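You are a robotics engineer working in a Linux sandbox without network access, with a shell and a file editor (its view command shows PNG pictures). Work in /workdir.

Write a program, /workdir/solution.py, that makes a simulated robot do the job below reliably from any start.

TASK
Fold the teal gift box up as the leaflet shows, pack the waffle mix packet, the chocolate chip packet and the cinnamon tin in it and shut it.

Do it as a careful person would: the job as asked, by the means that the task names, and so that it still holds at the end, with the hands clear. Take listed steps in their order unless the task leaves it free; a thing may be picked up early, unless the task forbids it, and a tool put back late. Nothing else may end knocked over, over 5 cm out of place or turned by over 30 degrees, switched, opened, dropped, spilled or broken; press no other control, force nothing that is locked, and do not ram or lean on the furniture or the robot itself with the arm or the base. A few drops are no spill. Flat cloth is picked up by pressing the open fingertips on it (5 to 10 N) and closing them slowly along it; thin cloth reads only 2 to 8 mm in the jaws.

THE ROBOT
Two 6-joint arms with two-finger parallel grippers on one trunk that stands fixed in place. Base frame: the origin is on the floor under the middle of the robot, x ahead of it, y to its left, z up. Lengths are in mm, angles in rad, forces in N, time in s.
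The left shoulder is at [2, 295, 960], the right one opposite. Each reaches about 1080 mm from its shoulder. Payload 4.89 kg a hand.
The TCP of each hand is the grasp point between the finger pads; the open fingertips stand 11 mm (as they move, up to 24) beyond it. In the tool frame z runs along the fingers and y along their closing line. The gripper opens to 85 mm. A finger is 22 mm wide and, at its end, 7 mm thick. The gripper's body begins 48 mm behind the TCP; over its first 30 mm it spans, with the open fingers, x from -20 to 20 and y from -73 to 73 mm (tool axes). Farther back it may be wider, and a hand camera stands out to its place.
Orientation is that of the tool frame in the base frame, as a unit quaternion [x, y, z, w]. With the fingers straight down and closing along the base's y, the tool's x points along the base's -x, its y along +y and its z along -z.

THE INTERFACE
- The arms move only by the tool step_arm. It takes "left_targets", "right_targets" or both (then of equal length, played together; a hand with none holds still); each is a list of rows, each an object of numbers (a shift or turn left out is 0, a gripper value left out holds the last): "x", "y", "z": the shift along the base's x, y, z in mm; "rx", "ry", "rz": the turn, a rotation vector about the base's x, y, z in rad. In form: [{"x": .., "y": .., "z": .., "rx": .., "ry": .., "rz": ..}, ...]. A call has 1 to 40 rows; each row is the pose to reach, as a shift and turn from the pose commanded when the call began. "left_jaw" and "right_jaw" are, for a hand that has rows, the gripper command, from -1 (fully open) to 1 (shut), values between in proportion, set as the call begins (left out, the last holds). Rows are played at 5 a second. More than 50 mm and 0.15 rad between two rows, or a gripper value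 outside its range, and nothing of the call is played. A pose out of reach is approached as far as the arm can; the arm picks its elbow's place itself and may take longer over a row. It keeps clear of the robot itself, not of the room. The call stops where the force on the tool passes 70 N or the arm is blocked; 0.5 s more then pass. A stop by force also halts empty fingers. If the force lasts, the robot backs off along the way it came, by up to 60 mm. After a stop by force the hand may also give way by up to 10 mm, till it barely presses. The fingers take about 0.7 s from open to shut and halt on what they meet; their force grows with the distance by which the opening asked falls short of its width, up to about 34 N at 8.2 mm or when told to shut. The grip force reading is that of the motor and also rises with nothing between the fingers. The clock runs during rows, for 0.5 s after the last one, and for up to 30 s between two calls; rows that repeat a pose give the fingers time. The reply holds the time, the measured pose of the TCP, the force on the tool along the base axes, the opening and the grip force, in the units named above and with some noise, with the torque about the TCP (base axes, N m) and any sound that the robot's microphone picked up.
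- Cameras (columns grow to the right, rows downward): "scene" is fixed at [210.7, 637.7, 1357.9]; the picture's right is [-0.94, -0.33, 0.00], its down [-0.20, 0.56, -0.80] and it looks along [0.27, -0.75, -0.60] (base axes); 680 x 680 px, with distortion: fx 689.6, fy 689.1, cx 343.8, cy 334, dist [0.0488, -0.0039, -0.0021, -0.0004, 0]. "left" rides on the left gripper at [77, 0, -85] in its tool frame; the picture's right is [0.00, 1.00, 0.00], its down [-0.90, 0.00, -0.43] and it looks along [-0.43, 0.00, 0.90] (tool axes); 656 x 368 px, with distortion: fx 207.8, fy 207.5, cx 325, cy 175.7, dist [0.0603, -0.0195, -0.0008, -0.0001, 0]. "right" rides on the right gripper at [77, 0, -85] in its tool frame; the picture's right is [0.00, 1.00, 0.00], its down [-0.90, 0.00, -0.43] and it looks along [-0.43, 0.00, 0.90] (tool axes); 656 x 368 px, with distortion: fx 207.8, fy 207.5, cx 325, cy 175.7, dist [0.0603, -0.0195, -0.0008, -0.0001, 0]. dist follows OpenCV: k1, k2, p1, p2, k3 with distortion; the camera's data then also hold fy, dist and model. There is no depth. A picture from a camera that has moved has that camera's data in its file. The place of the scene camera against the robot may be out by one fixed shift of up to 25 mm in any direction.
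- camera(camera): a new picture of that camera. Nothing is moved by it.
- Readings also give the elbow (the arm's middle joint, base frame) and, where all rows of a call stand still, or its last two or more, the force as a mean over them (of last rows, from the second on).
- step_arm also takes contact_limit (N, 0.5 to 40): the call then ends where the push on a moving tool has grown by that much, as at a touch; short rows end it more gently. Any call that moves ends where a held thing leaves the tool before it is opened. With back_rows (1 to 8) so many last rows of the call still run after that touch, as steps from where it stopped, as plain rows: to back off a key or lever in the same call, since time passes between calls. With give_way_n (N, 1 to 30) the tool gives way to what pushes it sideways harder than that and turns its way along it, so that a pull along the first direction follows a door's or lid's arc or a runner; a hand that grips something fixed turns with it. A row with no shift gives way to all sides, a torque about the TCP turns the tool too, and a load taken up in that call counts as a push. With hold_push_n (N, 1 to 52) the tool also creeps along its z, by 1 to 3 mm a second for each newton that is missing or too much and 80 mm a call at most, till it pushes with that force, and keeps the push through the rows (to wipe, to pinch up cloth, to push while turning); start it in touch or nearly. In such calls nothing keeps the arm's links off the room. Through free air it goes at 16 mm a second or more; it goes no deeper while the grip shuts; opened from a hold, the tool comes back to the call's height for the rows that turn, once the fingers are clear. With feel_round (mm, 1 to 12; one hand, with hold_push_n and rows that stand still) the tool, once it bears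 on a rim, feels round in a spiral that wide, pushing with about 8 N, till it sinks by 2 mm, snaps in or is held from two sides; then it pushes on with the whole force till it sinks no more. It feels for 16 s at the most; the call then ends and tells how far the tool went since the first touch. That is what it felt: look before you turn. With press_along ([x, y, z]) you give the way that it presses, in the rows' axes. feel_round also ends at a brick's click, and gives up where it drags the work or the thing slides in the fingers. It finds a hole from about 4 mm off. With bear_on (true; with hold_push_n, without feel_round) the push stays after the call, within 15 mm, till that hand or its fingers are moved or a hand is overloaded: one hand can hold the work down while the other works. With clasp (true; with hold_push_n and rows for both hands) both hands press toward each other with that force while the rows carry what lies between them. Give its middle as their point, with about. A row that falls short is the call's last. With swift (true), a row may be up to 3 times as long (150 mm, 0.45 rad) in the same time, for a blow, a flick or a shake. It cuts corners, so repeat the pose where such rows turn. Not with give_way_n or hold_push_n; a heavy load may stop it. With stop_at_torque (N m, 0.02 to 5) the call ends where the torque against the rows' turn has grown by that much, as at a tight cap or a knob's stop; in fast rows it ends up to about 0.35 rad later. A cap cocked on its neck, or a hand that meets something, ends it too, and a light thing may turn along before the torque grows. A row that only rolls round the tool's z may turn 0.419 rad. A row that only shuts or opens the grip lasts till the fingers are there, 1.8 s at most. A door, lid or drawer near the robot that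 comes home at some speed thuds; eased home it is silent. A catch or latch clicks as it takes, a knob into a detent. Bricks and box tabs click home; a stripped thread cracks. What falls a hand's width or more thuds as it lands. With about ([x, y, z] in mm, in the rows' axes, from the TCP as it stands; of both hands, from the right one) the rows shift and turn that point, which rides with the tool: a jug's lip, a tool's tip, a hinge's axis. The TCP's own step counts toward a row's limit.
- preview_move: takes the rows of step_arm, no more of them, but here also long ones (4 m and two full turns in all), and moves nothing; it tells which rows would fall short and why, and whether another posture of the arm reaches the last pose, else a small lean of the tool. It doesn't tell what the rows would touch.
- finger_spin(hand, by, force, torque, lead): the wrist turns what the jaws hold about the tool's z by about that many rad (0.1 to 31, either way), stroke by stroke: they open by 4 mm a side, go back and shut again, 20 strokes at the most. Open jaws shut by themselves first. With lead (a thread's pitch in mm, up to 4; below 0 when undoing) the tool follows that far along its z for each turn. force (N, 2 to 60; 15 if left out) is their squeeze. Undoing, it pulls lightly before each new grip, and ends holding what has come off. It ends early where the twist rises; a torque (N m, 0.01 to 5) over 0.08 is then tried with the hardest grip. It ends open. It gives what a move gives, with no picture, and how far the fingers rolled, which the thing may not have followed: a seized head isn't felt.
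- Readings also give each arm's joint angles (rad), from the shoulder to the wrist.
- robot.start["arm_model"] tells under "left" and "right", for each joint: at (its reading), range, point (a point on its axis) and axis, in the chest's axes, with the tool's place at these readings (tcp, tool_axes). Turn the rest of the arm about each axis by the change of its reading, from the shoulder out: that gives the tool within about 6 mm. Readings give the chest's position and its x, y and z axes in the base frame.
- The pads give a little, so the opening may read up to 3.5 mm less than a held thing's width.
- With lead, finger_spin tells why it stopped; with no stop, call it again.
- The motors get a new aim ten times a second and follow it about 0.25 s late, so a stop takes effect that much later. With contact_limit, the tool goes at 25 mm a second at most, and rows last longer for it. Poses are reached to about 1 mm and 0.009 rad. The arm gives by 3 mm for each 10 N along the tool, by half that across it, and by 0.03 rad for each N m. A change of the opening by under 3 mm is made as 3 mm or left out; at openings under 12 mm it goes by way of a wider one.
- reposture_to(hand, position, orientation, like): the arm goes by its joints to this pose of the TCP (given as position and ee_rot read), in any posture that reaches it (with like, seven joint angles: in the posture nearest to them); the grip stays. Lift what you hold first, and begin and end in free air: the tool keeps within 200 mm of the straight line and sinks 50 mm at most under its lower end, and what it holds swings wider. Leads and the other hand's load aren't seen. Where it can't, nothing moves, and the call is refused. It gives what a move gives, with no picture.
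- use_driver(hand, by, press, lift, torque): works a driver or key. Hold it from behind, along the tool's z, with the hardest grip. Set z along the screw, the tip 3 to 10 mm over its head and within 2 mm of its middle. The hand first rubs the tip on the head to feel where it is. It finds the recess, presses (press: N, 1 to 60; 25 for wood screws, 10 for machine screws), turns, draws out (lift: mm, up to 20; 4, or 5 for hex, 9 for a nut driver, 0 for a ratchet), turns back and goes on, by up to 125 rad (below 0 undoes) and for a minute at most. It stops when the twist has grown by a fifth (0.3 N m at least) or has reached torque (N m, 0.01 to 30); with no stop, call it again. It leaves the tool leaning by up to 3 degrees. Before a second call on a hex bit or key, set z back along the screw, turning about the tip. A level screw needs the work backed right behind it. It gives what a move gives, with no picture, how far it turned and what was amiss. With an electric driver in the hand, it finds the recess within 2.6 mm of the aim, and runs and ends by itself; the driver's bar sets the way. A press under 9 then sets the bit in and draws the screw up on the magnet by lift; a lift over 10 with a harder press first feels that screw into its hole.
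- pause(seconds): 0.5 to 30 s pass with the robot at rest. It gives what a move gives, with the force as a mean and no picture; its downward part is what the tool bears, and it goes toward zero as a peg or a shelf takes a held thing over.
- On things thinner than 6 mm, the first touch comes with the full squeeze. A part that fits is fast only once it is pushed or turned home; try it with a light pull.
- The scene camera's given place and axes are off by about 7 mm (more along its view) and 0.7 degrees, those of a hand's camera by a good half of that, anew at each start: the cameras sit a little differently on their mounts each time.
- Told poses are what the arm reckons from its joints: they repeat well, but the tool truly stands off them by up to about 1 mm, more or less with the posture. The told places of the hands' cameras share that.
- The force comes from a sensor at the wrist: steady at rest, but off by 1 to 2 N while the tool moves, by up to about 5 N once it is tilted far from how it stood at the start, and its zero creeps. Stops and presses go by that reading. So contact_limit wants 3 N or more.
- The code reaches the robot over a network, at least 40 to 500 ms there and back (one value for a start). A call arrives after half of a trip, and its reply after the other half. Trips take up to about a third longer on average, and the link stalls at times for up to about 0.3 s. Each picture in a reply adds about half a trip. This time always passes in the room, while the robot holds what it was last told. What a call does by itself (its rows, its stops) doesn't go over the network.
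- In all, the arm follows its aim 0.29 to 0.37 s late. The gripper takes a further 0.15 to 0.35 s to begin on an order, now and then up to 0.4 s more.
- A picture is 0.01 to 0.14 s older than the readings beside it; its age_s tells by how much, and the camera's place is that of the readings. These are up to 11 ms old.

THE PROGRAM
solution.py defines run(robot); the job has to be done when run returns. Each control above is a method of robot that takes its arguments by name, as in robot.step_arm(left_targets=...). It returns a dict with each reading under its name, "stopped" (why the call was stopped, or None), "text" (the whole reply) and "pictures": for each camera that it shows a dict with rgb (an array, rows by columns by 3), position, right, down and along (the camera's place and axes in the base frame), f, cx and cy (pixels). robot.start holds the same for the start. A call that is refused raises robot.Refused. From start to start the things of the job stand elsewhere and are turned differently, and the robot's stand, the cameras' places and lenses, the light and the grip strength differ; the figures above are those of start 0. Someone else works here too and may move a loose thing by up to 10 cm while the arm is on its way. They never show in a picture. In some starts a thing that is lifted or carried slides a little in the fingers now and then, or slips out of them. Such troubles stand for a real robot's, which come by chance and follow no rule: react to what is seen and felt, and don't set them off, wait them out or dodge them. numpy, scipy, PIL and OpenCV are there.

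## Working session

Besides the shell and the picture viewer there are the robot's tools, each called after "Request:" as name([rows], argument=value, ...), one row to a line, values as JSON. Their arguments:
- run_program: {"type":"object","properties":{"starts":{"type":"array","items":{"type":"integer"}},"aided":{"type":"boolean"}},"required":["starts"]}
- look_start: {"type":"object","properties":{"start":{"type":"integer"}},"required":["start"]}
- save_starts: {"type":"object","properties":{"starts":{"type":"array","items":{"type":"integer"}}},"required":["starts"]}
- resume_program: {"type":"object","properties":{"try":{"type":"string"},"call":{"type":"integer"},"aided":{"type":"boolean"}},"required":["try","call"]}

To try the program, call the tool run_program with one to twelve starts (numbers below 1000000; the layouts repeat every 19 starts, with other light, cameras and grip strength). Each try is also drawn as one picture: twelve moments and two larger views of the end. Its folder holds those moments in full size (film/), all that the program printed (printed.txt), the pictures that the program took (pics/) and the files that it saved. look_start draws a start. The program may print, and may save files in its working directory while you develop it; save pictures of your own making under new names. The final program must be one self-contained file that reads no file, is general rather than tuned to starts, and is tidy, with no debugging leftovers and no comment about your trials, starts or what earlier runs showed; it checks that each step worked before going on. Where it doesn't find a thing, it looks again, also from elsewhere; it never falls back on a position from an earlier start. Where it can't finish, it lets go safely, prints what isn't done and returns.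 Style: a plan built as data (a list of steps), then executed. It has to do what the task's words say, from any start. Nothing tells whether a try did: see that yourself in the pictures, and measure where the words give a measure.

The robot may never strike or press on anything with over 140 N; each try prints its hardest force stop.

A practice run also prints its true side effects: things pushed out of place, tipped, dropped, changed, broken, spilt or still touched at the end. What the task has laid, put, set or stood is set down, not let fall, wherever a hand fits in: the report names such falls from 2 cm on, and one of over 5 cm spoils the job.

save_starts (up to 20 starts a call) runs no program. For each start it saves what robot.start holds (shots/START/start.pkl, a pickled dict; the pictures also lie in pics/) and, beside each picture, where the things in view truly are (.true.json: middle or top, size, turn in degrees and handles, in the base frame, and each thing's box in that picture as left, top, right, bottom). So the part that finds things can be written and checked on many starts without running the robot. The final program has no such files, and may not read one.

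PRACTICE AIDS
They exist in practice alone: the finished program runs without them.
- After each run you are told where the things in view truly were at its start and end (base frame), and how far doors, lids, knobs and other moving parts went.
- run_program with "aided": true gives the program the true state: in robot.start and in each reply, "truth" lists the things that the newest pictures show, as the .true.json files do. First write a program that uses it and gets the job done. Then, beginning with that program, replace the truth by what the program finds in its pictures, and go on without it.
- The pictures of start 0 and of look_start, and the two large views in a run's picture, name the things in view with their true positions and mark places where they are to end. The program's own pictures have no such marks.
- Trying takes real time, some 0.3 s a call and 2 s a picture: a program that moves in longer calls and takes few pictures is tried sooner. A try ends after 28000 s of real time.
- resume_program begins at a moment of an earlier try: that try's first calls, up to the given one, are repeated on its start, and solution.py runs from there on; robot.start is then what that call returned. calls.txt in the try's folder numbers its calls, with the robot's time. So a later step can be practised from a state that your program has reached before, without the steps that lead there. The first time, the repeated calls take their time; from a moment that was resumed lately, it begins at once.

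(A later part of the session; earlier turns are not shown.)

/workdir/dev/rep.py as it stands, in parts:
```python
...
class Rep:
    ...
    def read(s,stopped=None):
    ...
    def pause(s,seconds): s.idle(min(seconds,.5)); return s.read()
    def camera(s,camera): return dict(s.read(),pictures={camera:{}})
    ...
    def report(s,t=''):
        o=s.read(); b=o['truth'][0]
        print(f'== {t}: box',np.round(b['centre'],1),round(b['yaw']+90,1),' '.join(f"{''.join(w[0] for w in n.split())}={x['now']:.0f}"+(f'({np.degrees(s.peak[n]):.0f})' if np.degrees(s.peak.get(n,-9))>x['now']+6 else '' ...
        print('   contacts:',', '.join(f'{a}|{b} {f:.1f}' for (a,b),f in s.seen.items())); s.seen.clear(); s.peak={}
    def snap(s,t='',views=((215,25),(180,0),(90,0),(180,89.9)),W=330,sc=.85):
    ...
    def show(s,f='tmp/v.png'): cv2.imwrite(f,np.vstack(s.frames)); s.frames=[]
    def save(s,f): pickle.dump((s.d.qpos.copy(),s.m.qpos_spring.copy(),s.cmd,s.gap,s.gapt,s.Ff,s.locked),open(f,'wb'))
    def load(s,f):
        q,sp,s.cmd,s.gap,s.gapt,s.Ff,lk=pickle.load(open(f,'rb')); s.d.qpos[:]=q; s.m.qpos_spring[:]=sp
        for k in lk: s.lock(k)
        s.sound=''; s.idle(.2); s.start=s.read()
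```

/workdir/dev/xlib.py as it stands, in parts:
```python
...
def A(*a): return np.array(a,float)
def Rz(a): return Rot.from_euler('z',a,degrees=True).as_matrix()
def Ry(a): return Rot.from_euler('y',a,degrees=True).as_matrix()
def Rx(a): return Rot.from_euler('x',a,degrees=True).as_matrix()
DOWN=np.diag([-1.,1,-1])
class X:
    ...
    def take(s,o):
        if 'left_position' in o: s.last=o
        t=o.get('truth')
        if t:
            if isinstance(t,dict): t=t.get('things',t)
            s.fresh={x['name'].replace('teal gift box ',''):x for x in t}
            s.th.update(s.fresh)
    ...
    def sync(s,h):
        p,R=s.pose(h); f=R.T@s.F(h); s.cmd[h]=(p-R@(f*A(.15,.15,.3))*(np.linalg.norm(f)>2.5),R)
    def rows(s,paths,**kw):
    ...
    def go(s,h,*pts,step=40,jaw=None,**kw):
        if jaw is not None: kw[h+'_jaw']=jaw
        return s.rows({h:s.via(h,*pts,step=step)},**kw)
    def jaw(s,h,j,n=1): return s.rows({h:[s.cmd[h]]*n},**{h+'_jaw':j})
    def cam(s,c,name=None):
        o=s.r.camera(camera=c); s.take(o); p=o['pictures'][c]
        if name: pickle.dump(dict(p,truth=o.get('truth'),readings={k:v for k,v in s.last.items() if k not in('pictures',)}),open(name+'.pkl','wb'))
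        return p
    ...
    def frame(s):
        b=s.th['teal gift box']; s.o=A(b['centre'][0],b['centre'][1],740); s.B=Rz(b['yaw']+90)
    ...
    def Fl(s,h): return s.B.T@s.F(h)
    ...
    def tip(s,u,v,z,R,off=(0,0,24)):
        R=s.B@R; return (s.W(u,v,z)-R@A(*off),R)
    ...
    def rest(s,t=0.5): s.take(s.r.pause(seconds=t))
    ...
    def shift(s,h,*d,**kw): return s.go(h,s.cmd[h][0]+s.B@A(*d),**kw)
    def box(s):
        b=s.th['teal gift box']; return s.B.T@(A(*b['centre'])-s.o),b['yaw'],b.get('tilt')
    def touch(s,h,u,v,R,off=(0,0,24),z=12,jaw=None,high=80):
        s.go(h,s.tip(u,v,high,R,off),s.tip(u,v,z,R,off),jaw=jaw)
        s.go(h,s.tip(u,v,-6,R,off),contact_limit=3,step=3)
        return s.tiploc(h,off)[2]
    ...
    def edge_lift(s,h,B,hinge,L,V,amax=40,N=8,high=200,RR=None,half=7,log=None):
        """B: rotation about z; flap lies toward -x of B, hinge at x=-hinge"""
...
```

```bash
cd /workdir; cat dev/xlib.py; cat dev/viz.py
```

```text
import numpy as np, cv2, pickle, time
from scipy.spatial.transform import Rotation as Rot
np.set_printoptions(precision=1,suppress=True,linewidth=200)
def A(*a): return np.array(a,float)
def Rz(a): return Rot.from_euler('z',a,degrees=True).as_matrix()
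def Ry(a): return Rot.from_euler('y',a,degrees=True).as_matrix()
def Rx(a): return Rot.from_euler('x',a,degrees=True).as_matrix()
DOWN=np.diag([-1.,1,-1])
class X:
    def __init__(s,robot):
        s.r=robot; s.last=robot.start; s.cmd={}; s.th={}
        for h in('left','right'): s.sync(h)
        s.take(robot.start); s.n=0
    def take(s,o):
        if 'left_position' in o: s.last=o
        t=o.get('truth')
        if t:
            if isinstance(t,dict): t=t.get('things',t)
            s.fresh={x['name'].replace('teal gift box ',''):x for x in t}
            s.th.update(s.fresh)
    def pose(s,h): return np.array(s.last[h+'_position'],float),Rot.from_quat(s.last[h+'_ee_rot']).as_matrix()
    def F(s,h): return np.array(s.last[h+'_ft_force'],float)
    def sync(s,h):
        p,R=s.pose(h); f=R.T@s.F(h); s.cmd[h]=(p-R@(f*A(.15,.15,.3))*(np.linalg.norm(f)>2.5),R)
    def rows(s,paths,**kw):
        n=max(len(v) for v in paths.values())
        for i0 in range(0,n,40):
            a={}
            for h,P in paths.items():
                p0,R0=s.cmd[h]; P=list(P)+[P[-1]]*(n-len(P)); rr=[]
                for p,R in P[i0:i0+40]:
                    d=p-p0; w=Rot.from_matrix(R@R0.T).as_rotvec()
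                    rr.append(dict(x=float(d[0]),y=float(d[1]),z=float(d[2]),rx=float(w[0]),ry=float(w[1]),rz=float(w[2])))
                a[h+'_targets']=rr; s.cmd[h]=P[i0:i0+40][-1]
            o=s.r.step_arm(**a,**kw); s.take(o); s.n+=1
            extra=[l for l in o['text'].split('\n') if not l.startswith(('clock','left_','right_','chest','left joints','right joints'))]
            extra=[('touch' if 'changed by as much' in l else l) for l in extra]
            if extra and extra!=['touch']: print('  #',s.n,' | '.join(extra)[:300])
            if o['stopped'] or 'hold_push_n' in kw or 'give_way_n' in kw:
                for h in paths: s.sync(h)
            if o['stopped']: return o
        return o
    def line(s,a,b,step=40,rot=.13):
        w=Rot.from_matrix(b[1]@a[1].T).as_rotvec()
        n=int(max(1,np.ceil(np.linalg.norm(b[0]-a[0])/step),np.ceil(np.linalg.norm(w)/rot)))
        return [(a[0]+(b[0]-a[0])*k/n,Rot.from_rotvec(w*k/n).as_matrix()@a[1]) for k in range(1,n+1)]
    def via(s,h,*pts,step=40):
        c=s.cmd[h]; P=[]
        for q in pts:
            if not isinstance(q,tuple): q=(q,c[1])
            P+=s.line(c,q,step); c=q
        return P
    def go(s,h,*pts,step=40,jaw=None,**kw):
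        if jaw is not None: kw[h+'_jaw']=jaw
        return s.rows({h:s.via(h,*pts,step=step)},**kw)
    def jaw(s,h,j,n=1): return s.rows({h:[s.cmd[h]]*n},**{h+'_jaw':j})
    def cam(s,c,name=None):
        o=s.r.camera(camera=c); s.take(o); p=o['pictures'][c]
        if name: pickle.dump(dict(p,truth=o.get('truth'),readings={k:v for k,v in s.last.items() if k not in('pictures',)}),open(name+'.pkl','wb'))
        return p
    def angles(s): return ' '.join(f"{''.join(w[0] for w in n.split())}={t['now']:.0f}" for n,t in sorted(s.fresh.items()) if 'now' in t)
    def frame(s):
        b=s.th['teal gift box']; s.o=A(b['centre'][0],b['centre'][1],740); s.B=Rz(b['yaw']+90)
    def W(s,u,v,z): return s.o+s.B@A(u,v,z)
    def loc(s,h): return s.B.T@(s.pose(h)[0]-s.o)
    def Fl(s,h): return s.B.T@s.F(h)
    def say(s,t,h=None):
        print(f"[{s.n}] t={s.last['clock']:.1f} {t}",*( [h,s.loc(h),'F',s.Fl(h),'gap',s.last[h+'_finger_gap']] if h else []))
    def tip(s,u,v,z,R,off=(0,0,24)):
        R=s.B@R; return (s.W(u,v,z)-R@A(*off),R)
    def tiploc(s,h,off=(0,0,24)):
        p,R=s.pose(h); return s.B.T@(p+R@A(*off)-s.o)
    def rest(s,t=0.5): s.take(s.r.pause(seconds=t))
    def mF(s,h): return s.B.T@np.array(s.last.get(h+'_mean force',s.last[h+'_ft_force']))
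    def shift(s,h,*d,**kw): return s.go(h,s.cmd[h][0]+s.B@A(*d),**kw)
    def box(s):
        b=s.th['teal gift box']; return s.B.T@(A(*b['centre'])-s.o),b['yaw'],b.get('tilt')
    def touch(s,h,u,v,R,off=(0,0,24),z=12,jaw=None,high=80):
        s.go(h,s.tip(u,v,high,R,off),s.tip(u,v,z,R,off),jaw=jaw)
        s.go(h,s.tip(u,v,-6,R,off),contact_limit=3,step=3)
        return s.tiploc(h,off)[2]
    def bear(s,h,n=25,rows=4):
        return s.rows({h:[s.cmd[h]]*rows},hold_push_n=n,bear_on=True)
    def ang(s,*names,cams=('scene','right','left')):
        got={}
        for c in cams:
            s.cam(c); got.update({n:s.fresh[n]['now'] for n in names if n in s.fresh})
            if len(got)==len(names): break
        return [got.get(n) for n in names]
    def edge_lift(s,h,B,hinge,L,V,amax=40,N=8,high=200,RR=None,half=7,log=None):
        """B: rotation about z; flap lies toward -x of B, hinge at x=-hinge"""
        if RR is None: RR=B@Rz(90)@DOWN
        def T(u,z): p=B@A(u,V,z); return s.tip(*p,RR)
        u=-hinge-L-half
        p=B@A(u-6,V,0)
        z0=s.touch(h,p[0],p[1],RR,jaw=1,high=high)
        s.go(h,T(u-6,z0),T(u-3,z0),step=2); s.rest(); f0=(B.T@s.mF(h))[0]
        s.go(h,T(u+8,z0),contact_limit=4,step=1)
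        u0=(B.T@s.tiploc(h))[0]+1.5
        for k in range(6):
            s.rows({h:[T(u0,z0)]*3}); f=f0-(B.T@s.mF(h))[0]
            if f>N-1: break
            u0+=min(2,(N-f)/3+.3)
        s.say(f'edge {u0-u:.1f} z0 {z0:.1f} f {f:.1f} k {k}',h)
        P=[T(u0+L*(1-np.cos(t)),z0+L*np.sin(t)) for t in np.radians(np.linspace(0,amax,int(amax/3)+1))]
        if log:
            for i in range(0,len(P),3): s.rows({h:P[i:i+3]}); print(s.ang(*log,cams=(h,'scene')),s.tiploc(h),s.Fl(h))
        else: s.rows({h:P})
import pickle,numpy as np,cv2,json,glob,os
def proj(p,P):
    d=P-np.array(p['position']); x=d@np.array(p['right']); y=d@np.array(p['down']); z=d@np.array(p['along'])
    z=np.where(z>1,z,np.nan)
    x=x/z;y=y/z;k1,k2,p1,p2,k3=p['dist'];r=x*x+y*y;s=1+k1*r+k2*r*r+k3*r**3
    s=np.where(r<3.6,s,np.nan)
    return np.stack([p['f']*(x*s+2*p1*x*y+p2*(r+2*x*x))+p['cx'],p['fy']*(y*s+p1*(r+2*y*y)+2*p2*x*y)+p['cy']],-1)
def rect(p,o,ex,ey,xr,yr,s=2,grid=20):
    xs=np.arange(xr[0],xr[1],1/s); ys=np.arange(yr[0],yr[1],1/s)
    P=o+xs[None,:,None]*ex+ys[:,None,None]*ey
    q=np.nan_to_num(proj(p,P),nan=-99).astype(np.float32)
    im=cv2.remap(np.ascontiguousarray(p['rgb'][...,::-1]),q[...,0],q[...,1],cv2.INTER_CUBIC)
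    if grid:
        ov=im.copy()
        for a in range(int(np.ceil(xr[0]/grid))*grid,xr[1],grid):
            cv2.line(ov,(int((a-xr[0])*s),0),(int((a-xr[0])*s),im.shape[0]),(255,255,255),1); cv2.putText(im,str(a),(int((a-xr[0])*s)+1,10),0,.33,(0,255,255),1);cv2.putText(ov,str(a),(int((a-xr[0])*s)+1,10),0,.33,(0,255,255),1)
        for a in range(int(np.ceil(yr[0]/grid))*grid,yr[1],grid):
            cv2.line(ov,(0,int((a-yr[0])*s)),(im.shape[1],int((a-yr[0])*s)),(255,255,255),1); cv2.putText(im,str(a),(0,int((a-yr[0])*s)-1),0,.33,(0,255,255),1);cv2.putText(ov,str(a),(0,int((a-yr[0])*s)-1),0,.33,(0,255,255),1)
        im=cv2.addWeighted(im,.75,ov,.25,0)
    return im
def load(f):
    if f.endswith('.pkl'): return pickle.load(open(f,'rb'))
    p=json.load(open(f[:-4]+'.json')); p['rgb']=cv2.imread(f)[...,::-1]; return p
```

```bash
cd /workdir; cat dev/rep.py; cat tmp/t.py; cat dev/e2.py
```

```text
"""My own rough replica of blank + grippers, for offline path checks only."""
import numpy as np, mujoco, cv2, collections, pickle
from scipy.spatial.transform import Rotation as Rot
from scipy.spatial import ConvexHull
T=1.7
def mir(p): return [(u,-v) for u,v in p]
def sym(p): return p+mir(p[::-1])
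EAR=[(59,88.5),(59,133),(63,137.5),(98,137.5),(112,113),(112.5,88.5)]
WING=[(116,82.4),(119,93),(128,105),(145,119),(165,131.5),(204,131.5),(222.5,82.4)]
PAN={'floor':(None,None,None,sym([(-55.7,90.8),(55.7,90.8)]),0),
 'front wall':('floor',(-55.7,0),(0,1),sym([(-114,88.5),(-55.7,88.5)]),177),
 'back wall':('floor',(55.7,0),(0,-1),sym([(55.7,88.5),(113.9,88.5)]),177),
 'lid':('back wall',(113.9,0),(0,-1),sym([(113.9,82.4),(223.6,82.4)]),165),
 'tuck flap':('lid',(223.6,0),(0,-1),sym([(223.6,78),(261,78),(271,73),(276,62)]),156)}
for n,s in(('left',1),('right',-1)):
    m=lambda p:[(u,s*v) for u,v in p]
    PAN[n+' front ear']=('front wall',(0,s*88.5),(s,0),m([(-u,v) for u,v in EAR]),54)
    PAN[n+' back ear']=('back wall',(0,s*88.5),(s,0),m(EAR),54)
    PAN[n+' outer wall']=('floor',(0,s*90.8),(s,0),m([(-57.5,90.8),(57.5,90.8),(57.5,148.7),(-57.5,148.7)]),113)
    PAN[n+' wall top']=(n+' outer wall',(0,s*148.7),(s,0),m([(-54.5,148.7),(54.5,148.7),(54.5,153.5),(-54.5,153.5)]),109)
    PAN[n+' inner wall']=(n+' wall top',(0,s*153.5),(s,0),m([(-54.5,153.5),(54.5,153.5),(52,210),(-52,210)]),109)
    PAN[n+' lid wing']=('lid',(0,s*82.4),(s,0),m(WING),107)
def prism(p,a,b,ax):
    return [np.insert(np.array(q,float),ax,t) for q in p for t in(a,b)]
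def bar(a,b,w):
    a,b=np.array(a,float),np.array(b,float); return [c+w*np.array([np.cos(t),np.sin(t)]) for c in(a,b) for t in np.arange(8)*np.pi/4]
ITEMS={'waffle mix packet':((80,44,18),.035),'chocolate chip packet':((70,36,17),.025),'cinnamon tin':((40,40,17),.015)}
class Rep:
    class Refused(Exception): pass
    def __init__(s,pos=(400,0),head=0,frac=.65,kk=.42,dens=.42,items=None):
        s.frac=frac; meshes=[]; s.verts={}
        def mesh(n,V,extra):
            V=np.array(V,float); n=n.replace(' ','_'); s.verts[n]=V
            meshes.append(f'<mesh name="{n}" vertex="{" ".join(f"{c/1e3:.6f}" for c in V.ravel())}"/>')
            return f'<geom name="{n}" type="mesh" mesh="{n}" {extra}/>'
        def body(n):
            par,piv,ax,poly,L=PAN[n]; nn=n.replace(' ','_')
            g=mesh(n,prism(poly,-T/2,T/2,2),f'density="{dens/T*1e3}" friction=".37" contype="1" conaffinity="7"')
            if par is None: hd=f'<body name="{nn}" pos="{pos[0]/1e3} {pos[1]/1e3} {(740+T/2)/1e3}" euler="0 0 {head}"><freejoint name="floor"/>'
            else: hd=f'<body name="{nn}"><joint name="{nn}" pos="{piv[0]/1e3} {piv[1]/1e3} 0" axis="{ax[0]} {ax[1]} 0" stiffness="{kk*L/1e3}" damping="{kk*L/1e3*.04}" armature="2e-6" range="-100 178"/>'
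            return hd+g+''.join(body(c) for c in PAN if PAN[c][0]==n)+'</body>'
        X=body('floor'); eq=''; act=''
        for h,ct in(('left',2),('right',4)):
            ex=f'contype="{ct}" conaffinity="{7-ct}" friction=".55" priority="1" mass=".02"'
            cyl=[(37.5*np.cos(t),37.5*np.sin(t)) for t in np.arange(12)*np.pi/6]
            g=mesh(h+'.body',prism(cyl,-190,-97,2),ex)+mesh(h+'.wrist',prism([(1.35*a,1.35*b) for a,b in cyl],-300,-190,2),ex)
            g+=mesh(h+'.palm',prism([(-20,-46),(20,-46),(40,-80),(37,-97),(-37,-97),(-40,-80)],-15,15,0),ex)
            g+=mesh(h+'.block',prism([(-55,-116),(-28,-116),(-28,-80),(-55,-80)],-18,18,1),ex)
            g+=mesh(h+'.cam',prism([(60,-89),(86,-79),(96,-100),(70,-111)],-15,15,1),ex)+mesh(h+'.arm',prism(bar((37,-117),(70,-102),5),-6,6,1),ex)
            for k,sg in(('p',1),('m',-1)):
                M=lambda p:[(sg*y,z) for y,z in p]
                J=lambda n,y,z,d:f'<joint name="{h}{k}{n}" pos="0 {sg*y/1e3} {z/1e3}" axis="{sg*d} 0 0" armature=".002" damping=".2"/>'
                g+='<body gravcomp="1">'+J(0,13.2,-77.5,1)+mesh(f'{h}.knuckle{k}',prism(M(bar((13.2,-77.5),(50.2,-33.5),6)),-18,18,0),ex)
                g+='<body gravcomp="1">'+J(1,50.2,-33.5,-1)+mesh(f'{h}.pad{k}',prism(M([(42.5,-26.5),(49,-26.5),(49,11),(42.5,11)]),-11,11,0),ex)
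                g+=mesh(f'{h}.back{k}',prism(M([(49,-26.5),(56,-26.5),(54,4),(49,6)]),-10,10,0),ex)
                g+=mesh(f'{h}.heel{k}',prism(M([(45,-27),(58,-26),(73,-33),(73,-44),(45,-38)]),-14,14,0),ex)+'</body></body>'
                g+='<body gravcomp="1">'+J(2,30.6,-83.5,1)+mesh(f'{h}.driver{k}',prism(M(bar((30.6,-83.5),(62.1,-85),5)),-7,7,0),ex)
                g+='<body gravcomp="1">'+J(3,62.1,-87.5,-1)+mesh(f'{h}.coupler{k}',prism(M(bar((62.1,-84),(68.2,-40),5.5)),-17,17,0),ex)+'</body></body>'
                for n in range(4): act+=f'<position joint="{h}{k}{n}" kp="{(25,60,25,25)[n]}"/>'
            y=.3 if h=='left' else -.3
            X+=f'<body name="m{h}" mocap="true" pos=".55 {y} 1.03" quat="0 0 1 0"/><body name="{h}" gravcomp="1" pos=".55 {y} 1.03" quat="0 0 1 0"><freejoint name="{h}"/><inertial pos="0 0 0" mass="1" diaginertia=".01 .01 .01"/>{g}</body>'
            eq+=f'<weld body1="m{h}" body2="{h}" solref=".006 1" solimp=".95 .99 .001"/>'
        s.items=items or {}
        for n,(x,y,a) in s.items.items():
            (l,w,t),ms=ITEMS[n]
            poly=[(20*np.cos(q),20*np.sin(q)) for q in np.arange(16)*np.pi/8] if 'tin' in n else [(-l/2,-w/2),(l/2,-w/2),(l/2,w/2),(-l/2,w/2)]
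            X+=f'<body name="{n.replace(" ","_")}" pos="{x/1e3} {y/1e3} .7505" euler="0 0 {a}"><freejoint/>'+mesh(n,prism(poly,-t/2,t/2,2),f'mass="{ms}" friction=".4" contype="1" conaffinity="7"')+'</body>'
        xml=f'''<mujoco><option timestep=".001" cone="elliptic" impratio="10" integrator="implicitfast" iterations="30" noslip_iterations="2"/><default><geom solref=".004 1" solimp=".95 .99 .0005"/></default><asset>{"".join(meshes)}</asset>
        <worldbody><geom name="table" type="plane" size="2 2 1" pos="0 0 .74" friction=".37" contype="1" conaffinity="7"/>{X}</worldbody><equality>{eq}</equality><actuator>{act}</actuator></mujoco>'''
        s.m=mujoco.MjModel.from_xml_string(xml); s.d=mujoco.MjData(s.m); mujoco.mj_forward(s.m,s.d)
        s.hn=[n for n in PAN if n!='floor']; s.qa=np.array([s.m.joint(n.replace(' ','_')).qposadr[0] for n in s.hn])
        s.gn=[s.m.geom(i).name for i in range(s.m.ngeom)]
        s.cmd={h:(s.d.body(h).xpos*1e3,s.d.body(h).xmat.reshape(3,3).copy()) for h in('left','right')}
        s.Ff={h:np.zeros(3) for h in s.cmd}; s.gap={h:85. for h in s.cmd}; s.gapt=dict(s.gap); s.bear={}
        s.seen=collections.OrderedDict(); s.locked=set(); s.peak={}; s.sound=''; s.frames=[]; s.start=s.read()
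    def set(s,**a):
        for n,v in a.items():
            for k,q in zip(s.hn,s.qa):
                if n.replace('_',' ') in k and (n!='lid' or k=='lid'):
                    s.d.qpos[q]=s.m.qpos_spring[q]=np.radians(v)
        mujoco.mj_forward(s.m,s.d); s.start=s.read()
    def lock(s,side):
        s.locked.add(side); s.sound='click'
        for k,q in zip(s.hn,s.qa):
            if side in k and 'wall' in k: s.m.qpos_spring[q]=np.pi/2; j=s.m.joint(k.replace(' ','_')); j.stiffness[0]=5; j.damping[0]=.05
    def tick(s,tg):
        m,d=s.m,s.d; F={h:np.zeros(3) for h in s.cmd}; f=np.zeros(6)
        for i,h in enumerate(s.cmd):
            p,R=tg[h]; p=p+R@((R.T@s.Ff[h])*[.15,.15,.3]); d.mocap_pos[i]=p/1e3; d.mocap_quat[i]=Rot.from_matrix(R).as_quat()[[3,0,1,2]]
            s.gap[h]+=np.clip(s.gapt[h]-s.gap[h],-1.2,1.2)
            d.ctrl[8*i:8*i+8]=(np.arcsin(37/57.5)-np.arcsin((37-(85-s.gap[h])/2)/57.5))*np.array([1,1,1,0,1,1,1,0])
        mujoco.mj_step(m,d,10)
        for i in range(d.ncon):
            c=d.contact[i]; a,b=s.gn[c.geom1],s.gn[c.geom2]
            if '.' in a or '.' in b:
                mujoco.mj_contactForce(m,d,i,f); w=c.frame.reshape(3,3).T@f[:3]
                if '.' in b: F[b.split('.')[0]]+=w
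                if '.' in a: F[a.split('.')[0]]-=w
                if f[0]>.02: k=tuple(sorted((a,b),key=lambda t:'.' not in t)); s.seen[k]=max(s.seen.get(k,0),f[0])
        for h in F: s.Ff[h]+=.08*(F[h]-s.Ff[h])
        q=d.qpos[s.qa]; r=m.qpos_spring[s.qa]; y=np.radians(14); fr=s.frac
        up=fr*(q-y); dn=q+y+np.abs(r)*(1-fr)/fr*.5
        new=np.where((up>r)&(q>r+y),np.minimum(up,q-y),np.where(q<r-y-np.abs(r)*.3,np.maximum(r-.65*(r-y-np.abs(r)*.3-q)*.1,fr*(q+y)),r))
        for k,n in enumerate(s.hn):
            s.peak[n]=max(s.peak.get(n,-9),q[k])
            if not(n.split()[0] in s.locked and 'wall' in n): m.qpos_spring[s.qa[k]]=new[k]
        for side in('left','right'):
            a=[np.degrees(q[s.hn.index(side+n)]) for n in(' outer wall',' wall top',' inner wall')]
            if side not in s.locked and abs(a[0]-90)<4 and a[1]+a[2]>177: s.lock(side)
    def read(s,stopped=None):
        d=s.d; o={'stopped':stopped,'clock':d.time,'text':('sound: '+s.sound) if s.sound else 'clock'}; s.sound=''
        for h in s.cmd:
            b=d.body(h); o[h+'_position']=list(b.xpos*1e3); o[h+'_ee_rot']=list(b.xquat[[1,2,3,0]]); o[h+'_ft_force']=o[h+'_mean force']=list(s.Ff[h])
            o[h+'_finger_gap']=85-2*(37-57.5*np.sin(np.arcsin(37/57.5)-(d.joint(h+'p0').qpos[0]+d.joint(h+'m0').qpos[0])/2)); o[h+'_gripper_force']=0
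        def thing(n,b): R=b.xmat.reshape(3,3); return dict(name=n,centre=list(b.xpos*1e3),yaw=np.degrees(np.arctan2(R[1,0],R[0,0])),tilt=np.degrees(np.arccos(min(1,R[2,2]))))
        t=thing('teal gift box',d.body('floor')); t['yaw']-=90
        o['truth']=[t]+[dict(name='teal gift box '+n,now=round(np.degrees(d.qpos[q]),1)) for n,q in zip(s.hn,s.qa)]+[thing(n,d.body(n.replace(' ','_'))) for n in s.items]
        return o
    def idle(s,t):
        for _ in range(int(t*100)): s.tick(s.cmd)
    def pause(s,seconds): s.idle(min(seconds,.5)); return s.read()
    def camera(s,camera): return dict(s.read(),pictures={camera:{}})
    def step_arm(s,left_targets=None,right_targets=None,left_jaw=None,right_jaw=None,contact_limit=None,hold_push_n=None,bear_on=False):
        rows={h:r for h,r in(('left',left_targets),('right',right_targets)) if r}
        for h,j in(('left',left_jaw),('right',right_jaw)):
            if j is not None: s.gapt[h]=85*(1-j)/2
        c0=dict(s.cmd); F0={h:s.Ff[h].copy() for h in rows}; prev={h:np.zeros(6) for h in rows}; ex=0; stop=None
        for i in range(len(list(rows.values())[0])):
            cur={h:np.array([r[i].get(k,0) for k in('x','y','z','rx','ry','rz')]) for h,r in rows.items()}
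            dist=max(np.linalg.norm((cur[h]-prev[h])[:3]) for h in rows); assert dist<=50.01
            n=max(20,int(dist/.2)) if contact_limit else 20
            for k in range(1,n+1):
                for h in rows:
                    v=prev[h]+(cur[h]-prev[h])*k/n; R=Rot.from_rotvec(v[3:]).as_matrix()@c0[h][1]
                    if hold_push_n: ex+=.01*(hold_push_n+s.Ff[h]@R[:,2])*1.5
                    s.cmd[h]=(c0[h][0]+v[:3]+ex*R[:,2],R)
                s.tick(s.cmd)
                if contact_limit and any(np.linalg.norm(s.Ff[h]-F0[h])>contact_limit*.7 for h in rows): stop='touch'; break
                if any(np.linalg.norm(s.Ff[h])>70 for h in rows): stop='force'; break
            if stop: break
            prev=cur
        while any(abs(s.gap[h]-s.gapt[h])>.01 for h in rows): s.tick(s.cmd)
        s.idle(.3); return s.read(stop)
    def report(s,t=''):
        o=s.read(); b=o['truth'][0]
        print(f'== {t}: box',np.round(b['centre'],1),round(b['yaw']+90,1),' '.join(f"{''.join(w[0] for w in n.split())}={x['now']:.0f}"+(f'({np.degrees(s.peak[n]):.0f})' if np.degrees(s.peak.get(n,-9))>x['now']+6 else '') for n,x in zip(s.hn,o['truth'][1:]) if abs(x['now'])>1 or s.peak.get(n,0)>.1))
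        print('   contacts:',', '.join(f'{a}|{b} {f:.1f}' for (a,b),f in s.seen.items())); s.seen.clear(); s.peak={}
    def snap(s,t='',views=((215,25),(180,0),(90,0),(180,89.9)),W=330,sc=.85):
        d=s.d; tris=[]; c0=d.body('floor').xpos*1e3+[30,0,90]
        for n,V in s.verts.items():
            b=s.m.geom(n).bodyid[0]; P=V@d.xmat[b].reshape(3,3).T+d.xpos[b]*1e3-c0; H=ConvexHull(P)
            col=np.array((60,60,200) if n.startswith('left.') else (200,110,60) if n.startswith('right.') else (60,190,220) if ('packet' in n or 'tin' in n) else (150,190,70))
            tris+=[(P[t],e[:3],col) for t,e in zip(H.simplices,H.equations)]
        out=[]
        for az,el in views:
            a,e=np.radians([az,el]); z=np.array([np.cos(a)*np.cos(e),np.sin(a)*np.cos(e),np.sin(e)]); x=np.cross([0,0,1],z); x/=np.linalg.norm(x); y=np.cross(x,z)
            im=np.full((W,W+60,3),255,np.uint8); zb=np.full(im.shape[:2],-1e9); yy,xx=np.mgrid[:W,:W+60]
            for P,nr,col in tris:
                if nr@z<.01: continue
                q=np.c_[P@x*sc+W/2+30,P@y*sc+W/2]; x0,y0=np.maximum(q.min(0).astype(int)-1,0); x1,y1=np.maximum(q.max(0).astype(int)+2,0)
                sl=np.s_[y0:y1,x0:x1]; mk=np.zeros(zb[sl].shape,np.uint8)
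                if not mk.size: continue
                cv2.fillConvexPoly(mk,np.round(q-[x0,y0]).astype(np.int32),1)
                dep=np.clip((nr@P[0]-(xx[sl]-W/2-30)/sc*(nr@x)-(yy[sl]-W/2)/sc*(nr@y))/(nr@z),(P@z).min(),(P@z).max()); k=(mk>0)&(dep>zb[sl])
                zb[sl][k]=dep[k]; im[sl][k]=np.clip(col*(.65+.4*nr@np.array([-.45,.3,.8])),0,255)
            im[np.abs(cv2.Laplacian(np.maximum(zb,-400),cv2.CV_64F))>8]=30
            cv2.putText(im,t,(3,12),0,.45,(0,0,0),1); out.append(im)
        s.frames.append(np.hstack(out))
    def show(s,f='tmp/v.png'): cv2.imwrite(f,np.vstack(s.frames)); s.frames=[]
    def save(s,f): pickle.dump((s.d.qpos.copy(),s.m.qpos_spring.copy(),s.cmd,s.gap,s.gapt,s.Ff,s.locked),open(f,'wb'))
    def load(s,f):
        q,sp,s.cmd,s.gap,s.gapt,s.Ff,lk=pickle.load(open(f,'rb')); s.d.qpos[:]=q; s.m.qpos_spring[:]=sp
        for k in lk: s.lock(k)
        s.sound=''; s.idle(.2); s.start=s.read()
import sys,time; sys.path.insert(0,'dev')
from rep import *; from xlib import *
t=time.time()
r=Rep(); x=X(r); x.frame()
x.touch('left',10,0,Ry(25)@DOWN,(0,0,11),jaw=-1,high=200); x.bear('left',40); r.report('hold')
x.edge_lift('right',np.eye(3),55.7,58.3,-25,amax=44); r.report('lift'); r.snap('lift')
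x.shift('right',-30,0,0); r.report('free'); r.show(); print(time.time()-t, r.d.time)
def run(robot):
    x=X(robot); x.o=A(445,-110,740); x.B=Rz(6)
    V=-25; C=('right','scene')
    x.shift('right',-30,0,0)
    x.shift('left',0,0,120,jaw=-1)
    RL=Rx(-20)@Rz(-90)@DOWN
    x.touch('left',0,175,RL,(0,0,11),high=130); x.bear('left',30)
    E=(-11,0,24)
    def arc(a,r=45):
        RP=Ry(-22+min(12,max(0,a-110)*.3))@DOWN 
        a=np.radians(a); return x.tip(-55.7-r*np.cos(a)-np.sin(a),V,1+r*np.sin(a)-np.cos(a),RP,E)
    cur=55
    x.go('right',arc(cur),step=10); print('free',x.ang('front wall',cams=C))
    for a,dw in((120,.5),(120,25),(130,.5),(140,.5),(150,.5),(160,.5),(170,.5),(170,20)):
        x.rows({'right':[arc(t) for t in np.linspace(cur,a,10)]}); x.rest(dw); f=x.mF('right'); held=x.ang('front wall',cams=C)
        cur=a-72
        x.rows({'right':[arc(t) for t in np.linspace(a,cur,8)]})
        r1=x.ang('front wall',cams=C)
        print(a,dw,'held',held,f,'free',r1,x.box())
    # fold back from inside
    x.shift('right',0,0,60); E=(11,0,24)
    def arc2(a,r=45):
        a=np.radians(a); return x.tip(-55.7-r*np.cos(a)+np.sin(a),V,1+r*np.sin(a)+np.cos(a),DOWN,E)
    x.go('right',x.tip(10,V,100,DOWN),x.tip(10,V,30,DOWN)); 
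    for a in (90,75,60,45):
        x.go('right',arc2(95),arc2(a),step=8); held=x.ang('front wall',cams=C)
        x.go('right',x.tip(10,V,40,DOWN),step=15); print('back',a,held,x.ang('front wall',cams=C))
```

View /workdir/start0/pics/000_scene.png

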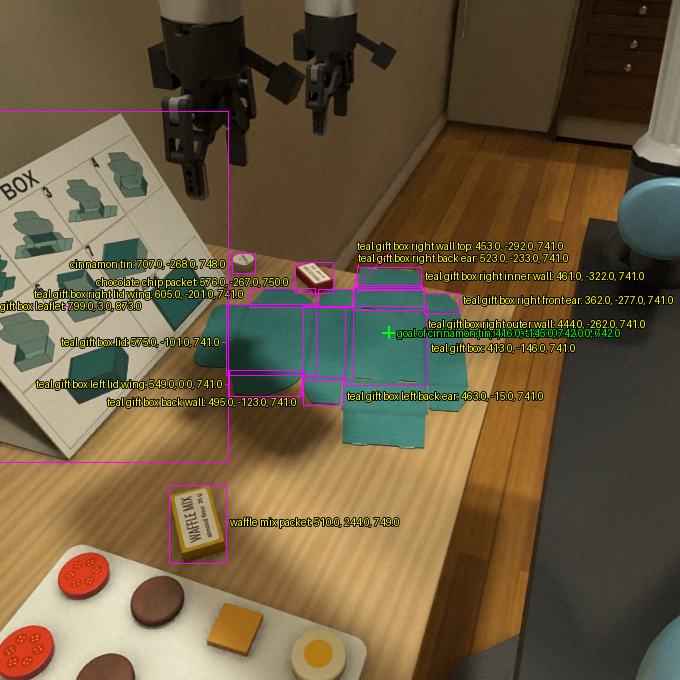

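```bash
cd /workdir; ls runs/011_start7 runs/011_start7/*/ | head -40; cat runs/011_start7/printed.txt; python3 -c "
import json
for t in json.load(open('shots/7/pics/000_scene.true.json'))['things'] if isinstance(json.load(open('shots/7/pics/000_scene.true.json')),dict) else json.load(open('shots/7/pics/000_scene.true.json')): print(t)
" | cut -c1-400
```

```text
runs/011_start7:
calls.txt
film
film.png
pics
printed.txt
solution.py

runs/011_start7/film/:
00_0s.png
01_13s.png
02_34s.png
03_52s.png
04_69s.png
05_93s.png
06_112s.png
07_137s.png
08_177s.png
09_197s.png
10_252s.png
11_266s.png

runs/011_start7/pics/:
087_right.json
087_right.png
095_right.json
095_right.png
099_right.json
099_right.png
101_right.json
101_right.png
105_right.json
105_right.png
107_right.json
107_right.png
110_right.json
110_right.png
113_right.json
113_right.png
116_right.json
free [66.7]
120 0.5 held [119.0] [-0.8  0.6  0.7] free [68.3] (array([-0.1, -1. ,  1. ]), -84.0, 0)
120 25 held [119.2] [-0.  -0.5 -0.1] free [69.9] (array([-0.1, -1. ,  1. ]), -84.0, 0)
130 0.5 held [129.0] [0.2 1.  1.1] free [73.9] (array([-0.1, -1. ,  1. ]), -84.0, 0)
140 0.5 held [137.8] [-0.8  0.8  1.7] free [78.8] (array([-0.1, -1. ,  1. ]), -84.0, 0)
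150 0.5 held [146.4] [-1.4  0.1  5.6] free [84.0] (array([ 0.9, -1.1,  1. ]), -83.0, 0)
160 0.5 held [152.3] [-3.3  0.1 13.6] free [88.3] (array([ 1.9, -1.2,  1. ]), -83.0, 0)
170 0.5 held [160.1] [-8.3 -0.5 19.5] free [94.5] (array([ 2.9, -1.3,  1. ]), -83.0, 0)
170 20 held [164.9] [-0.5 -0.9  7.4] free [99.0] (array([ 2.9, -1.3,  1. ]), -83.0, 0)
back 90 [86.6] [86.6]
back 75 [73.1] [83.1]
back 60 [57.9] [81.6]
back 45 [41.8] [76.1]
{'name': 'teal gift box', 'centre': [446.0, -109.0, 741.0], 'size': [181.0, 112.0, 2.0], 'yaw': -84.0, 'tilt': 0, 'foot_top_z': [740.0, 742.0], 'box': [105, 371, 306, 498]}
{'name': 'waffle mix packet', 'centre': [603.0, 83.0, 749.0], 'size': [80.0, 44.0, 18.0], 'yaw': -179.0, 'tilt': 0, 'foot_top_z': [740.0, 758.0], 'box': [141, 266, 210, 318]}
{'name': 'teal gift box inside', 'top': [450.0, -108.0, 742.0], 'size': [142.0, 86.0], 'yaw': -84.0}
{'name': 'chocolate chip packet', 'centre': [519.0, -370.0, 748.0], 'size': [70.0, 36.0, 17.0], 'yaw': -9.0, 'tilt': 0, 'foot_top_z': [740.0, 757.0], 'box': [417, 455, 490, 524]}
{'name': 'cinnamon tin', 'centre': [675.0, -299.0, 748.0], 'size': [40.0, 40.0, 17.0], 'yaw': 156.0, 'tilt': 0, 'foot_top_z': [740.0, 757.0], 'box': [448, 357, 484, 391]}
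{'name': 'teal gift box left back ear', 'centre': [517.0, 12.0, 741.0], 'handles': [[511.0, 31.0, 741.0]], 'moves': 'turns', 'axis': [0.99, 0.11, 0.0], 'pivot': [522.0, -12.0, 741.0], 'now': 0.0, 'shut_open': [90.0, 0.0], 'box': [140, 338, 201, 371]}
{'name': 'teal gift box left lid wing', 'centre': [605.0, 13.0, 741.0], 'handles': [[614.0, 34.0, 741.0]], 'moves': 'turns', 'axis': [0.99, 0.11, 0.0], 'pivot': [604.0, -9.0, 741.0], 'now': 0.0, 'shut_open': [90.0, 0.0], 'box': [195, 295, 254, 344]}
{'name': 'teal gift box back wall', 'centre': [531.0, -100.0, 741.0], 'moves': 'turns', 'axis': [0.11, -0.99, 0.0], 'pivot': [502.0, -103.0, 741.0], 'now': -0.0, 'shut_open': [90.0, 0.0], 'box': [172, 343, 331, 424]}
{'name': 'teal gift box lid', 'centre': [614.0, -91.0, 741.0], 'moves': 'turns', 'axis': [0.11, -0.99, 0.0], 'pivot': [559.0, -97.0, 741.0], 'now': -0.0, 'shut_open': [90.0, 0.0], 'box': [207, 297, 371, 390]}
{'name': 'teal gift box left outer wall', 'centre': [433.0, 11.0, 741.0], 'moves': 'turns', 'axis': [0.99, 0.11, 0.0], 'pivot': [436.0, -18.0, 741.0], 'now': -0.0, 'shut_open': [90.0, 0.0], 'box': [63, 354, 171, 433]}
{'name': 'teal gift box left wall top', 'centre': [430.0, 42.0, 741.0], 'moves': 'turns', 'axis': [0.99, 0.11, 0.0], 'pivot': [430.0, 39.0, 741.0], 'now': 0.0, 'shut_open': [90.0, 0.0], 'box': [63, 355, 129, 413]}
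{'name': 'teal gift box left inner wall', 'centre': [427.0, 72.0, 741.0], 'handles': [[424.0, 93.0, 741.0]], 'moves': 'turns', 'axis': [0.99, 0.11, 0.0], 'pivot': [430.0, 44.0, 741.0], 'now': 0.0, 'shut_open': [90.0, 0.0], 'box': [60, 342, 126, 412]}
{'name': 'teal gift box tuck flap', 'centre': [694.0, -82.0, 741.0], 'handles': [[712.0, -80.0, 741.0]], 'moves': 'turns', 'axis': [0.11, -0.99, 0.0], 'pivot': [668.0, -85.0, 741.0], 'now': -0.0, 'shut_open': [90.0, 0.0], 'box': [259, 280, 381, 335]}
{'name': 'teal gift box right inner wall', 'centre': [465.0, -290.0, 741.0], 'handles': [[468.0, -311.0, 741.0]], 'moves': 'turns', 'axis': [-0.99, -0.11, 0.0], 'pivot': [462.0, -261.0, 741.0], 'now': 0.0, 'shut_open': [90.0, 0.0], 'box': [304, 446, 404, 541]}
{'name': 'teal gift box right lid wing', 'centre': [627.0, -194.0, 741.0], 'handles': [[640.0, -213.0, 741.0]], 'moves': 'turns', 'axis': [-0.99, -0.11, 0.0], 'pivot': [622.0, -173.0, 741.0], 'now': 0.0, 'shut_open': [90.0, 0.0], 'box': [327, 338, 400, 391]}
{'name': 'teal gift box right back ear', 'centre': [541.0, -212.0, 741.0], 'handles': [[539.0, -232.0, 741.0]], 'moves': 'turns', 'axis': [-0.99, -0.11, 0.0], 'pivot': [540.0, -188.0, 741.0], 'now': 0.0, 'shut_open': [90.0, 0.0], 'box': [305, 392, 363, 439]}
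```

View /workdir/tmp/l.png

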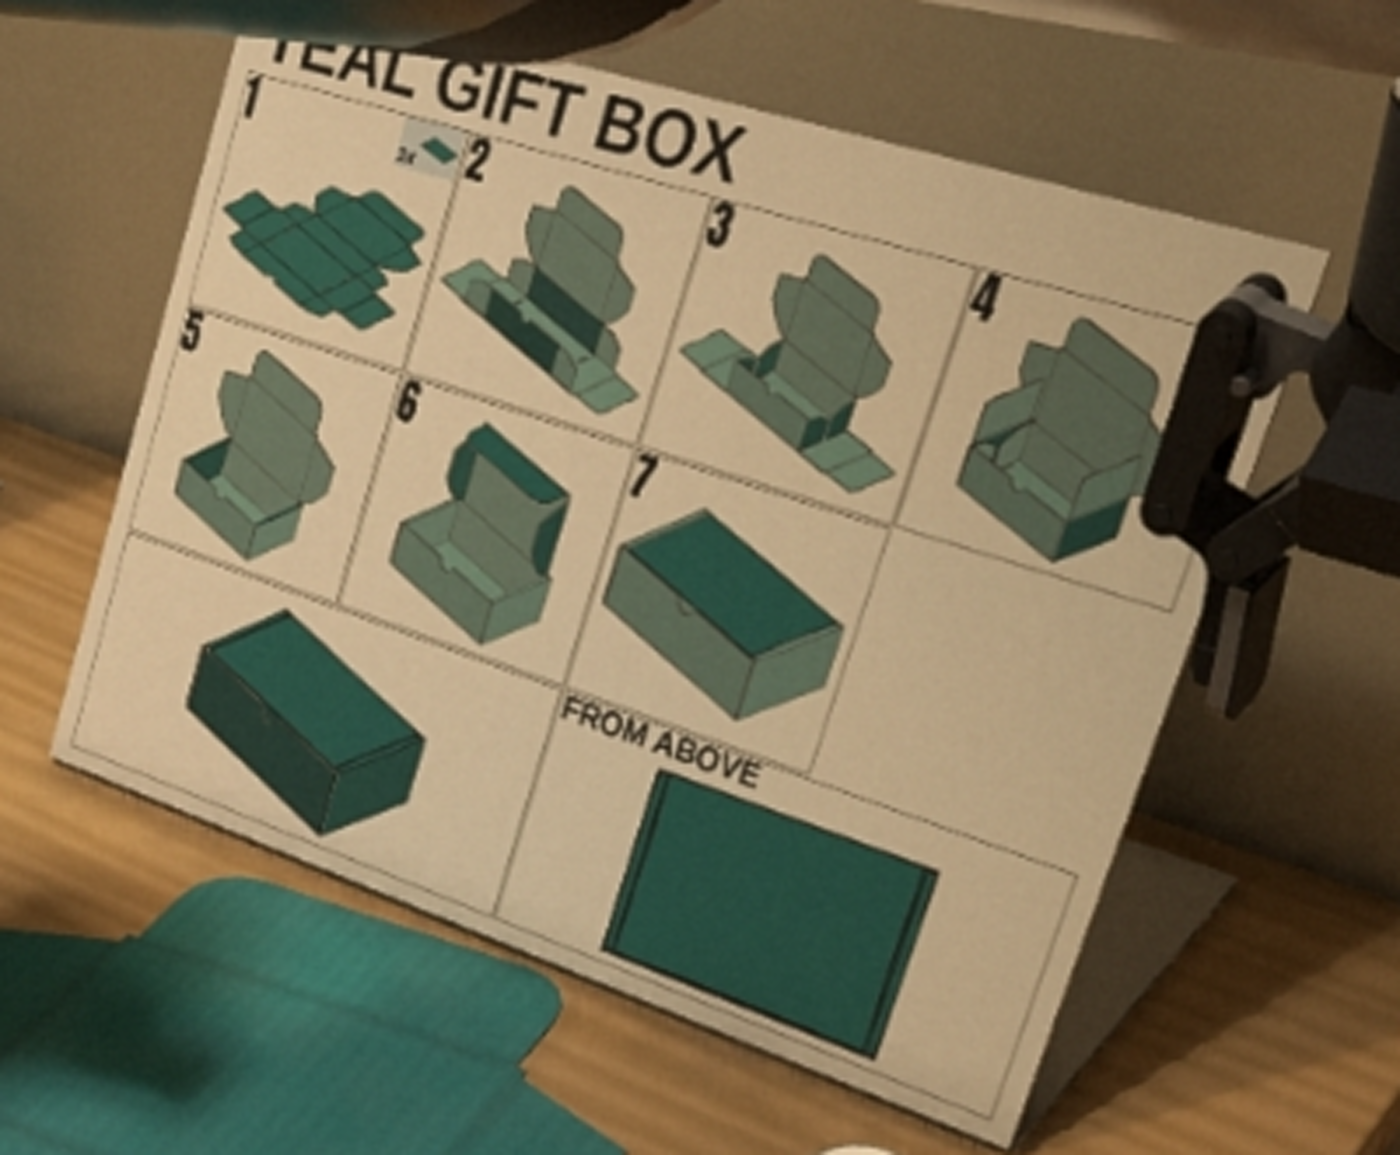

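```bash
cd /workdir; cat > dev/st.py <<'EOF'
OPEN=(0,0,11)
def opn(gap): return 1-gap/42.5
def tipz(gap): return 11+np.sqrt(57.5**2-(37-(85-gap)/2)**2)-44
def mirR(R,s): M=np.diag([1.,s,1]); return M@R@M
def hand(s): return 'left' if s>0 else 'right'
def hold(x,h,u,v,R,gap=85,n=35,high=120,z=10):
    off=(0,0,tipz(gap))
    x.touch(h,u,v,R,off,z=z,jaw=opn(gap),high=high)
    x.rows({h:[x.cmd[h]]*4},hold_push_n=n,bear_on=True,press_along=[0,0,-1])
def unhold(x,h,up=110):
    x.sync(h); x.shift(h,0,0,up)
def front(x,over=140,chk=lambda t:0):
    hold(x,'left',22,42,Ry(28)@DOWN,gap=70,n=40,high=150)
    V=-45
    x.edge_lift('right',np.eye(3),55.7,58.3,V,amax=42,high=150); chk('lift')
    R0=Rz(90)@DOWN; E=(0,-7,24); a=np.radians(over); r=44
    x.go('right',x.tip(-85,V,34,Ry(-10)@R0,E),x.tip(-57,V-10,32,Rx(10)@Ry(-15)@R0,E),x.tip(-55.7-r*np.cos(a)-np.sin(a),V-15,1+r*np.sin(a)-np.cos(a),Rx(15)@Ry(-15)@R0,E),step=8); chk('over')
    x.go('right',x.tip(-75,V-15,45,Rx(15)@Ry(-15)@R0,E),x.tip(-85,V-15,110,R0,E),step=20); chk('free')
def back(x,over=140,lid=78,chk=lambda t:0):
    unhold(x,'left',120)
    hold(x,'left',170,25,Rz(-90)@DOWN,gap=70,n=35)
    x.edge_lift('right',Rz(90),82.4,49.1,-184,amax=45,high=130); chk('wing')
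    x.shift('right',0,-30,0)
    t=45; RG=Rx(90-t)@DOWN; g=24; E=(0,g/2,tipz(g))
    x.go('right',x.tip(184,-160,50,RG,E),jaw=opn(g))
    E=(0,-g/2,tipz(g))
    x.go('right',x.tip(184,-145,7.5,RG,E),x.tip(184,-125,7.5,RG,E),x.tip(184,-101,7.5,RG,E),step=10); chk('scoop')
    d=20; G=(0,0,24); c,s=np.cos(np.radians(t)),np.sin(np.radians(t)); p=A(184,-82.4-d*c,1+d*s)
    x.go('right',x.tip(*p,RG,G),step=3,jaw=1); x.jaw('right',1); chk('grip')
    unhold(x,'left',120)
    hold(x,'left',-20,35,Ry(-10)@DOWN,gap=70,n=40)
    def pose(b,l):
        H=A(55.7,0,1)+Ry(-b)@A(58.2,0,0)
        return x.tip(*(H+Ry(-l)@(p-A(113.9,0,1))),Ry(-l)@RG,G)
    x.rows({'right':[pose(b,min(b,lid)) for b in np.linspace(0,over,25)]}); chk('over')
    x.rows({'right':[pose(b,l) for b,l in zip(np.linspace(over,82,8),np.linspace(lid,lid-15,8))]}); chk('rest')
    x.jaw('right',opn(40))
    P,R=x.cmd['right']; x.go('right',P-R[:,2]*60); chk('free')
EOF
sed -i 's/contact_limit=None,hold_push_n=None,bear_on=False):/contact_limit=None,hold_push_n=None,bear_on=False,press_along=None):/; s/if hold_push_n: ex+=.01\*(hold_push_n+s.Ff\[h\]@R\[:,2\])\*1.5/ax=np.array(press_along,float) if press_along else R[:,2]\n                    if hold_push_n: ex+=.01*(hold_push_n+s.Ff[h]@ax)*1.5/; s/s.cmd\[h\]=(c0\[h\]\[0\]+v\[:3\]+ex\*R\[:,2\],R)/s.cmd[h]=(c0[h][0]+v[:3]+ex*ax,R)/' dev/rep.py
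cat > tmp/t.py <<'EOF'
import sys,time; sys.path.insert(0,'dev')
from rep import *; from xlib import *
exec(open('dev/st.py').read())
r=Rep(); x=X(r); x.frame()
def chk(t):
    r.report(t)
    if t in('over','scoop'): r.snap(t)
front(x,chk=chk); back(x,chk=chk); r.snap('end'); r.show(); r.save('tmp/s2.pkl')
EOF
time python3 tmp/t.py
```

```text
[13] t=18.1 edge 13.8 z0 0.3 f 6.0 k 5 right [-109.1  -45.3   24.3] F [-6.  -2.1  0.2] gap -1.352236805243777
== lift: box [408.4   1.4 740.7] 2.5 fw=46 l=-1
   contacts: left.padp|floor 25.3, left.padm|floor 28.2, right.padp|table 23.8, right.padm|table 23.8, right.padm|front_wall 7.3
== over: box [422.4  -1.7 740.6] 11.4 fw=66
   contacts: left.padp|floor 24.8, left.padm|floor 25.5, right.padm|front_wall 25.1, right.backm|front_wall 65.7, right.padp|front_wall 8.1
== free: box [422.1  -1.8 740.7] 11.4 fw=34(67)
   contacts: left.padp|floor 24.2, left.padm|floor 27.6, right.backm|front_wall 45.6, right.padm|front_wall 0.4
[30] t=45.6 edge 21.5 z0 0.3 f 0.0 k 5 right [ 184.  -119.    24.3] F [ 0.  -0.   1.4] gap 0.000420997513899124
== wing: box [420.7  -1.6 740.9] 11.3 fw=34
   contacts: left.padm|back_wall 6.0, left.padp|lid 10.5, left.padm|lid 5.7, right.padp|table 23.5, right.padm|table 23.2
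== scoop: box [420.6  -1.6 740.9] 11.3 fw=34
   contacts: left.padm|back_wall 5.0, left.padp|lid 8.8, left.padm|lid 4.8
== grip: box [420.6  -1.6 740.9] 11.3 fw=34
   contacts: left.padm|back_wall 5.0, left.padp|lid 8.8, left.padm|lid 4.8
== over: box [419.4  -2.6 740.7] 11.6 fw=35
   contacts: left.padp|floor 28.7, left.padm|floor 27.8
== rest: box [419.4  -2.7 740.7] 11.6 fw=35
   contacts: left.padp|floor 21.2, left.padm|floor 21.0
== free: box [419.4  -2.7 740.7] 11.6 fw=35
   contacts: left.padp|floor 21.2, left.padm|floor 20.9
real	0m34.570s
user	0m34.577s
sys	0m0.092s
```

```bash
cd /workdir; python3 - <<'EOF'
s=open('dev/st.py').read()
a=s.index("def front("); b=s.index("def back(")
s=s[:a]+'''def front(x,over=140,chk=lambda t:0):
    hold(x,'left',22,42,Ry(28)@DOWN,gap=70,n=40,high=150)
    V=-45
    x.edge_lift('right',np.eye(3),55.7,58.3,V,amax=42,high=150,RR=DOWN,half=11); chk('lift')
    R0=DOWN; E=(-11,0,24); a=np.radians(over); r=44
    x.go('right',x.tip(-85,V,35,Ry(-12)@R0,E),step=4); chk('60')
    x.go('right',x.tip(-57,V-10,32,Rx(10)@Ry(-15)@R0,E),x.tip(-55.7-r*np.cos(a)-np.sin(a),V-15,1+r*np.sin(a)-np.cos(a),Rx(15)@Ry(-15)@R0,E),step=8); chk('over')
    x.go('right',x.tip(-75,V-15,45,Rx(15)@Ry(-15)@R0,E),x.tip(-85,V-15,110,R0,E),step=20); chk('free')
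'''+s[b:]
s+='''
def mkchk(x,cams=('scene','right','left')):
    def chk(t,cams=cams):
        got={}; F=[x.Fl(h) for h in('left','right')]
        for c in cams: x.cam(c); got.update(x.fresh)
        b=x.box()
        print(f'[{x.ncall()}] {t}:',b[0],b[1]+90,b[2],' '.join(f"{''.join(w[0] for w in n.split())}={q['now']:.0f}" for n,q in sorted(got.items()) if abs(q.get('now',0))>.6),'| F',*F)
    return chk
'''
open('dev/st.py','w').write(s)
s=open('dev/xlib.py').read()
s=s.replace("s.take(robot.start); s.n=0","s.take(robot.start); s.n=0; s.m=0")
s=s.replace("o=s.r.camera(camera=c); s.take(o);","o=s.r.camera(camera=c); s.m+=1; s.take(o);")
s=s.replace("def rest(s,t=0.5): s.take(s.r.pause(seconds=t))","def rest(s,t=0.5): s.m+=1; s.take(s.r.pause(seconds=t))\n    def ncall(s): return s.n+s.m")
open('dev/xlib.py','w').write(s)
EOF
cat > dev/e.py <<'EOF'
def run(robot):
    x=X(robot); x.frame(); chk=mkchk(x)
    front(x,chk=chk); back(x,chk=chk)
EOF
cat > mk.sh <<'EOF'
cat dev/xlib.py dev/st.py dev/e.py > solution.py; python3 -m py_compile solution.py
EOF
sh mk.sh
```

```text
(no output)
```

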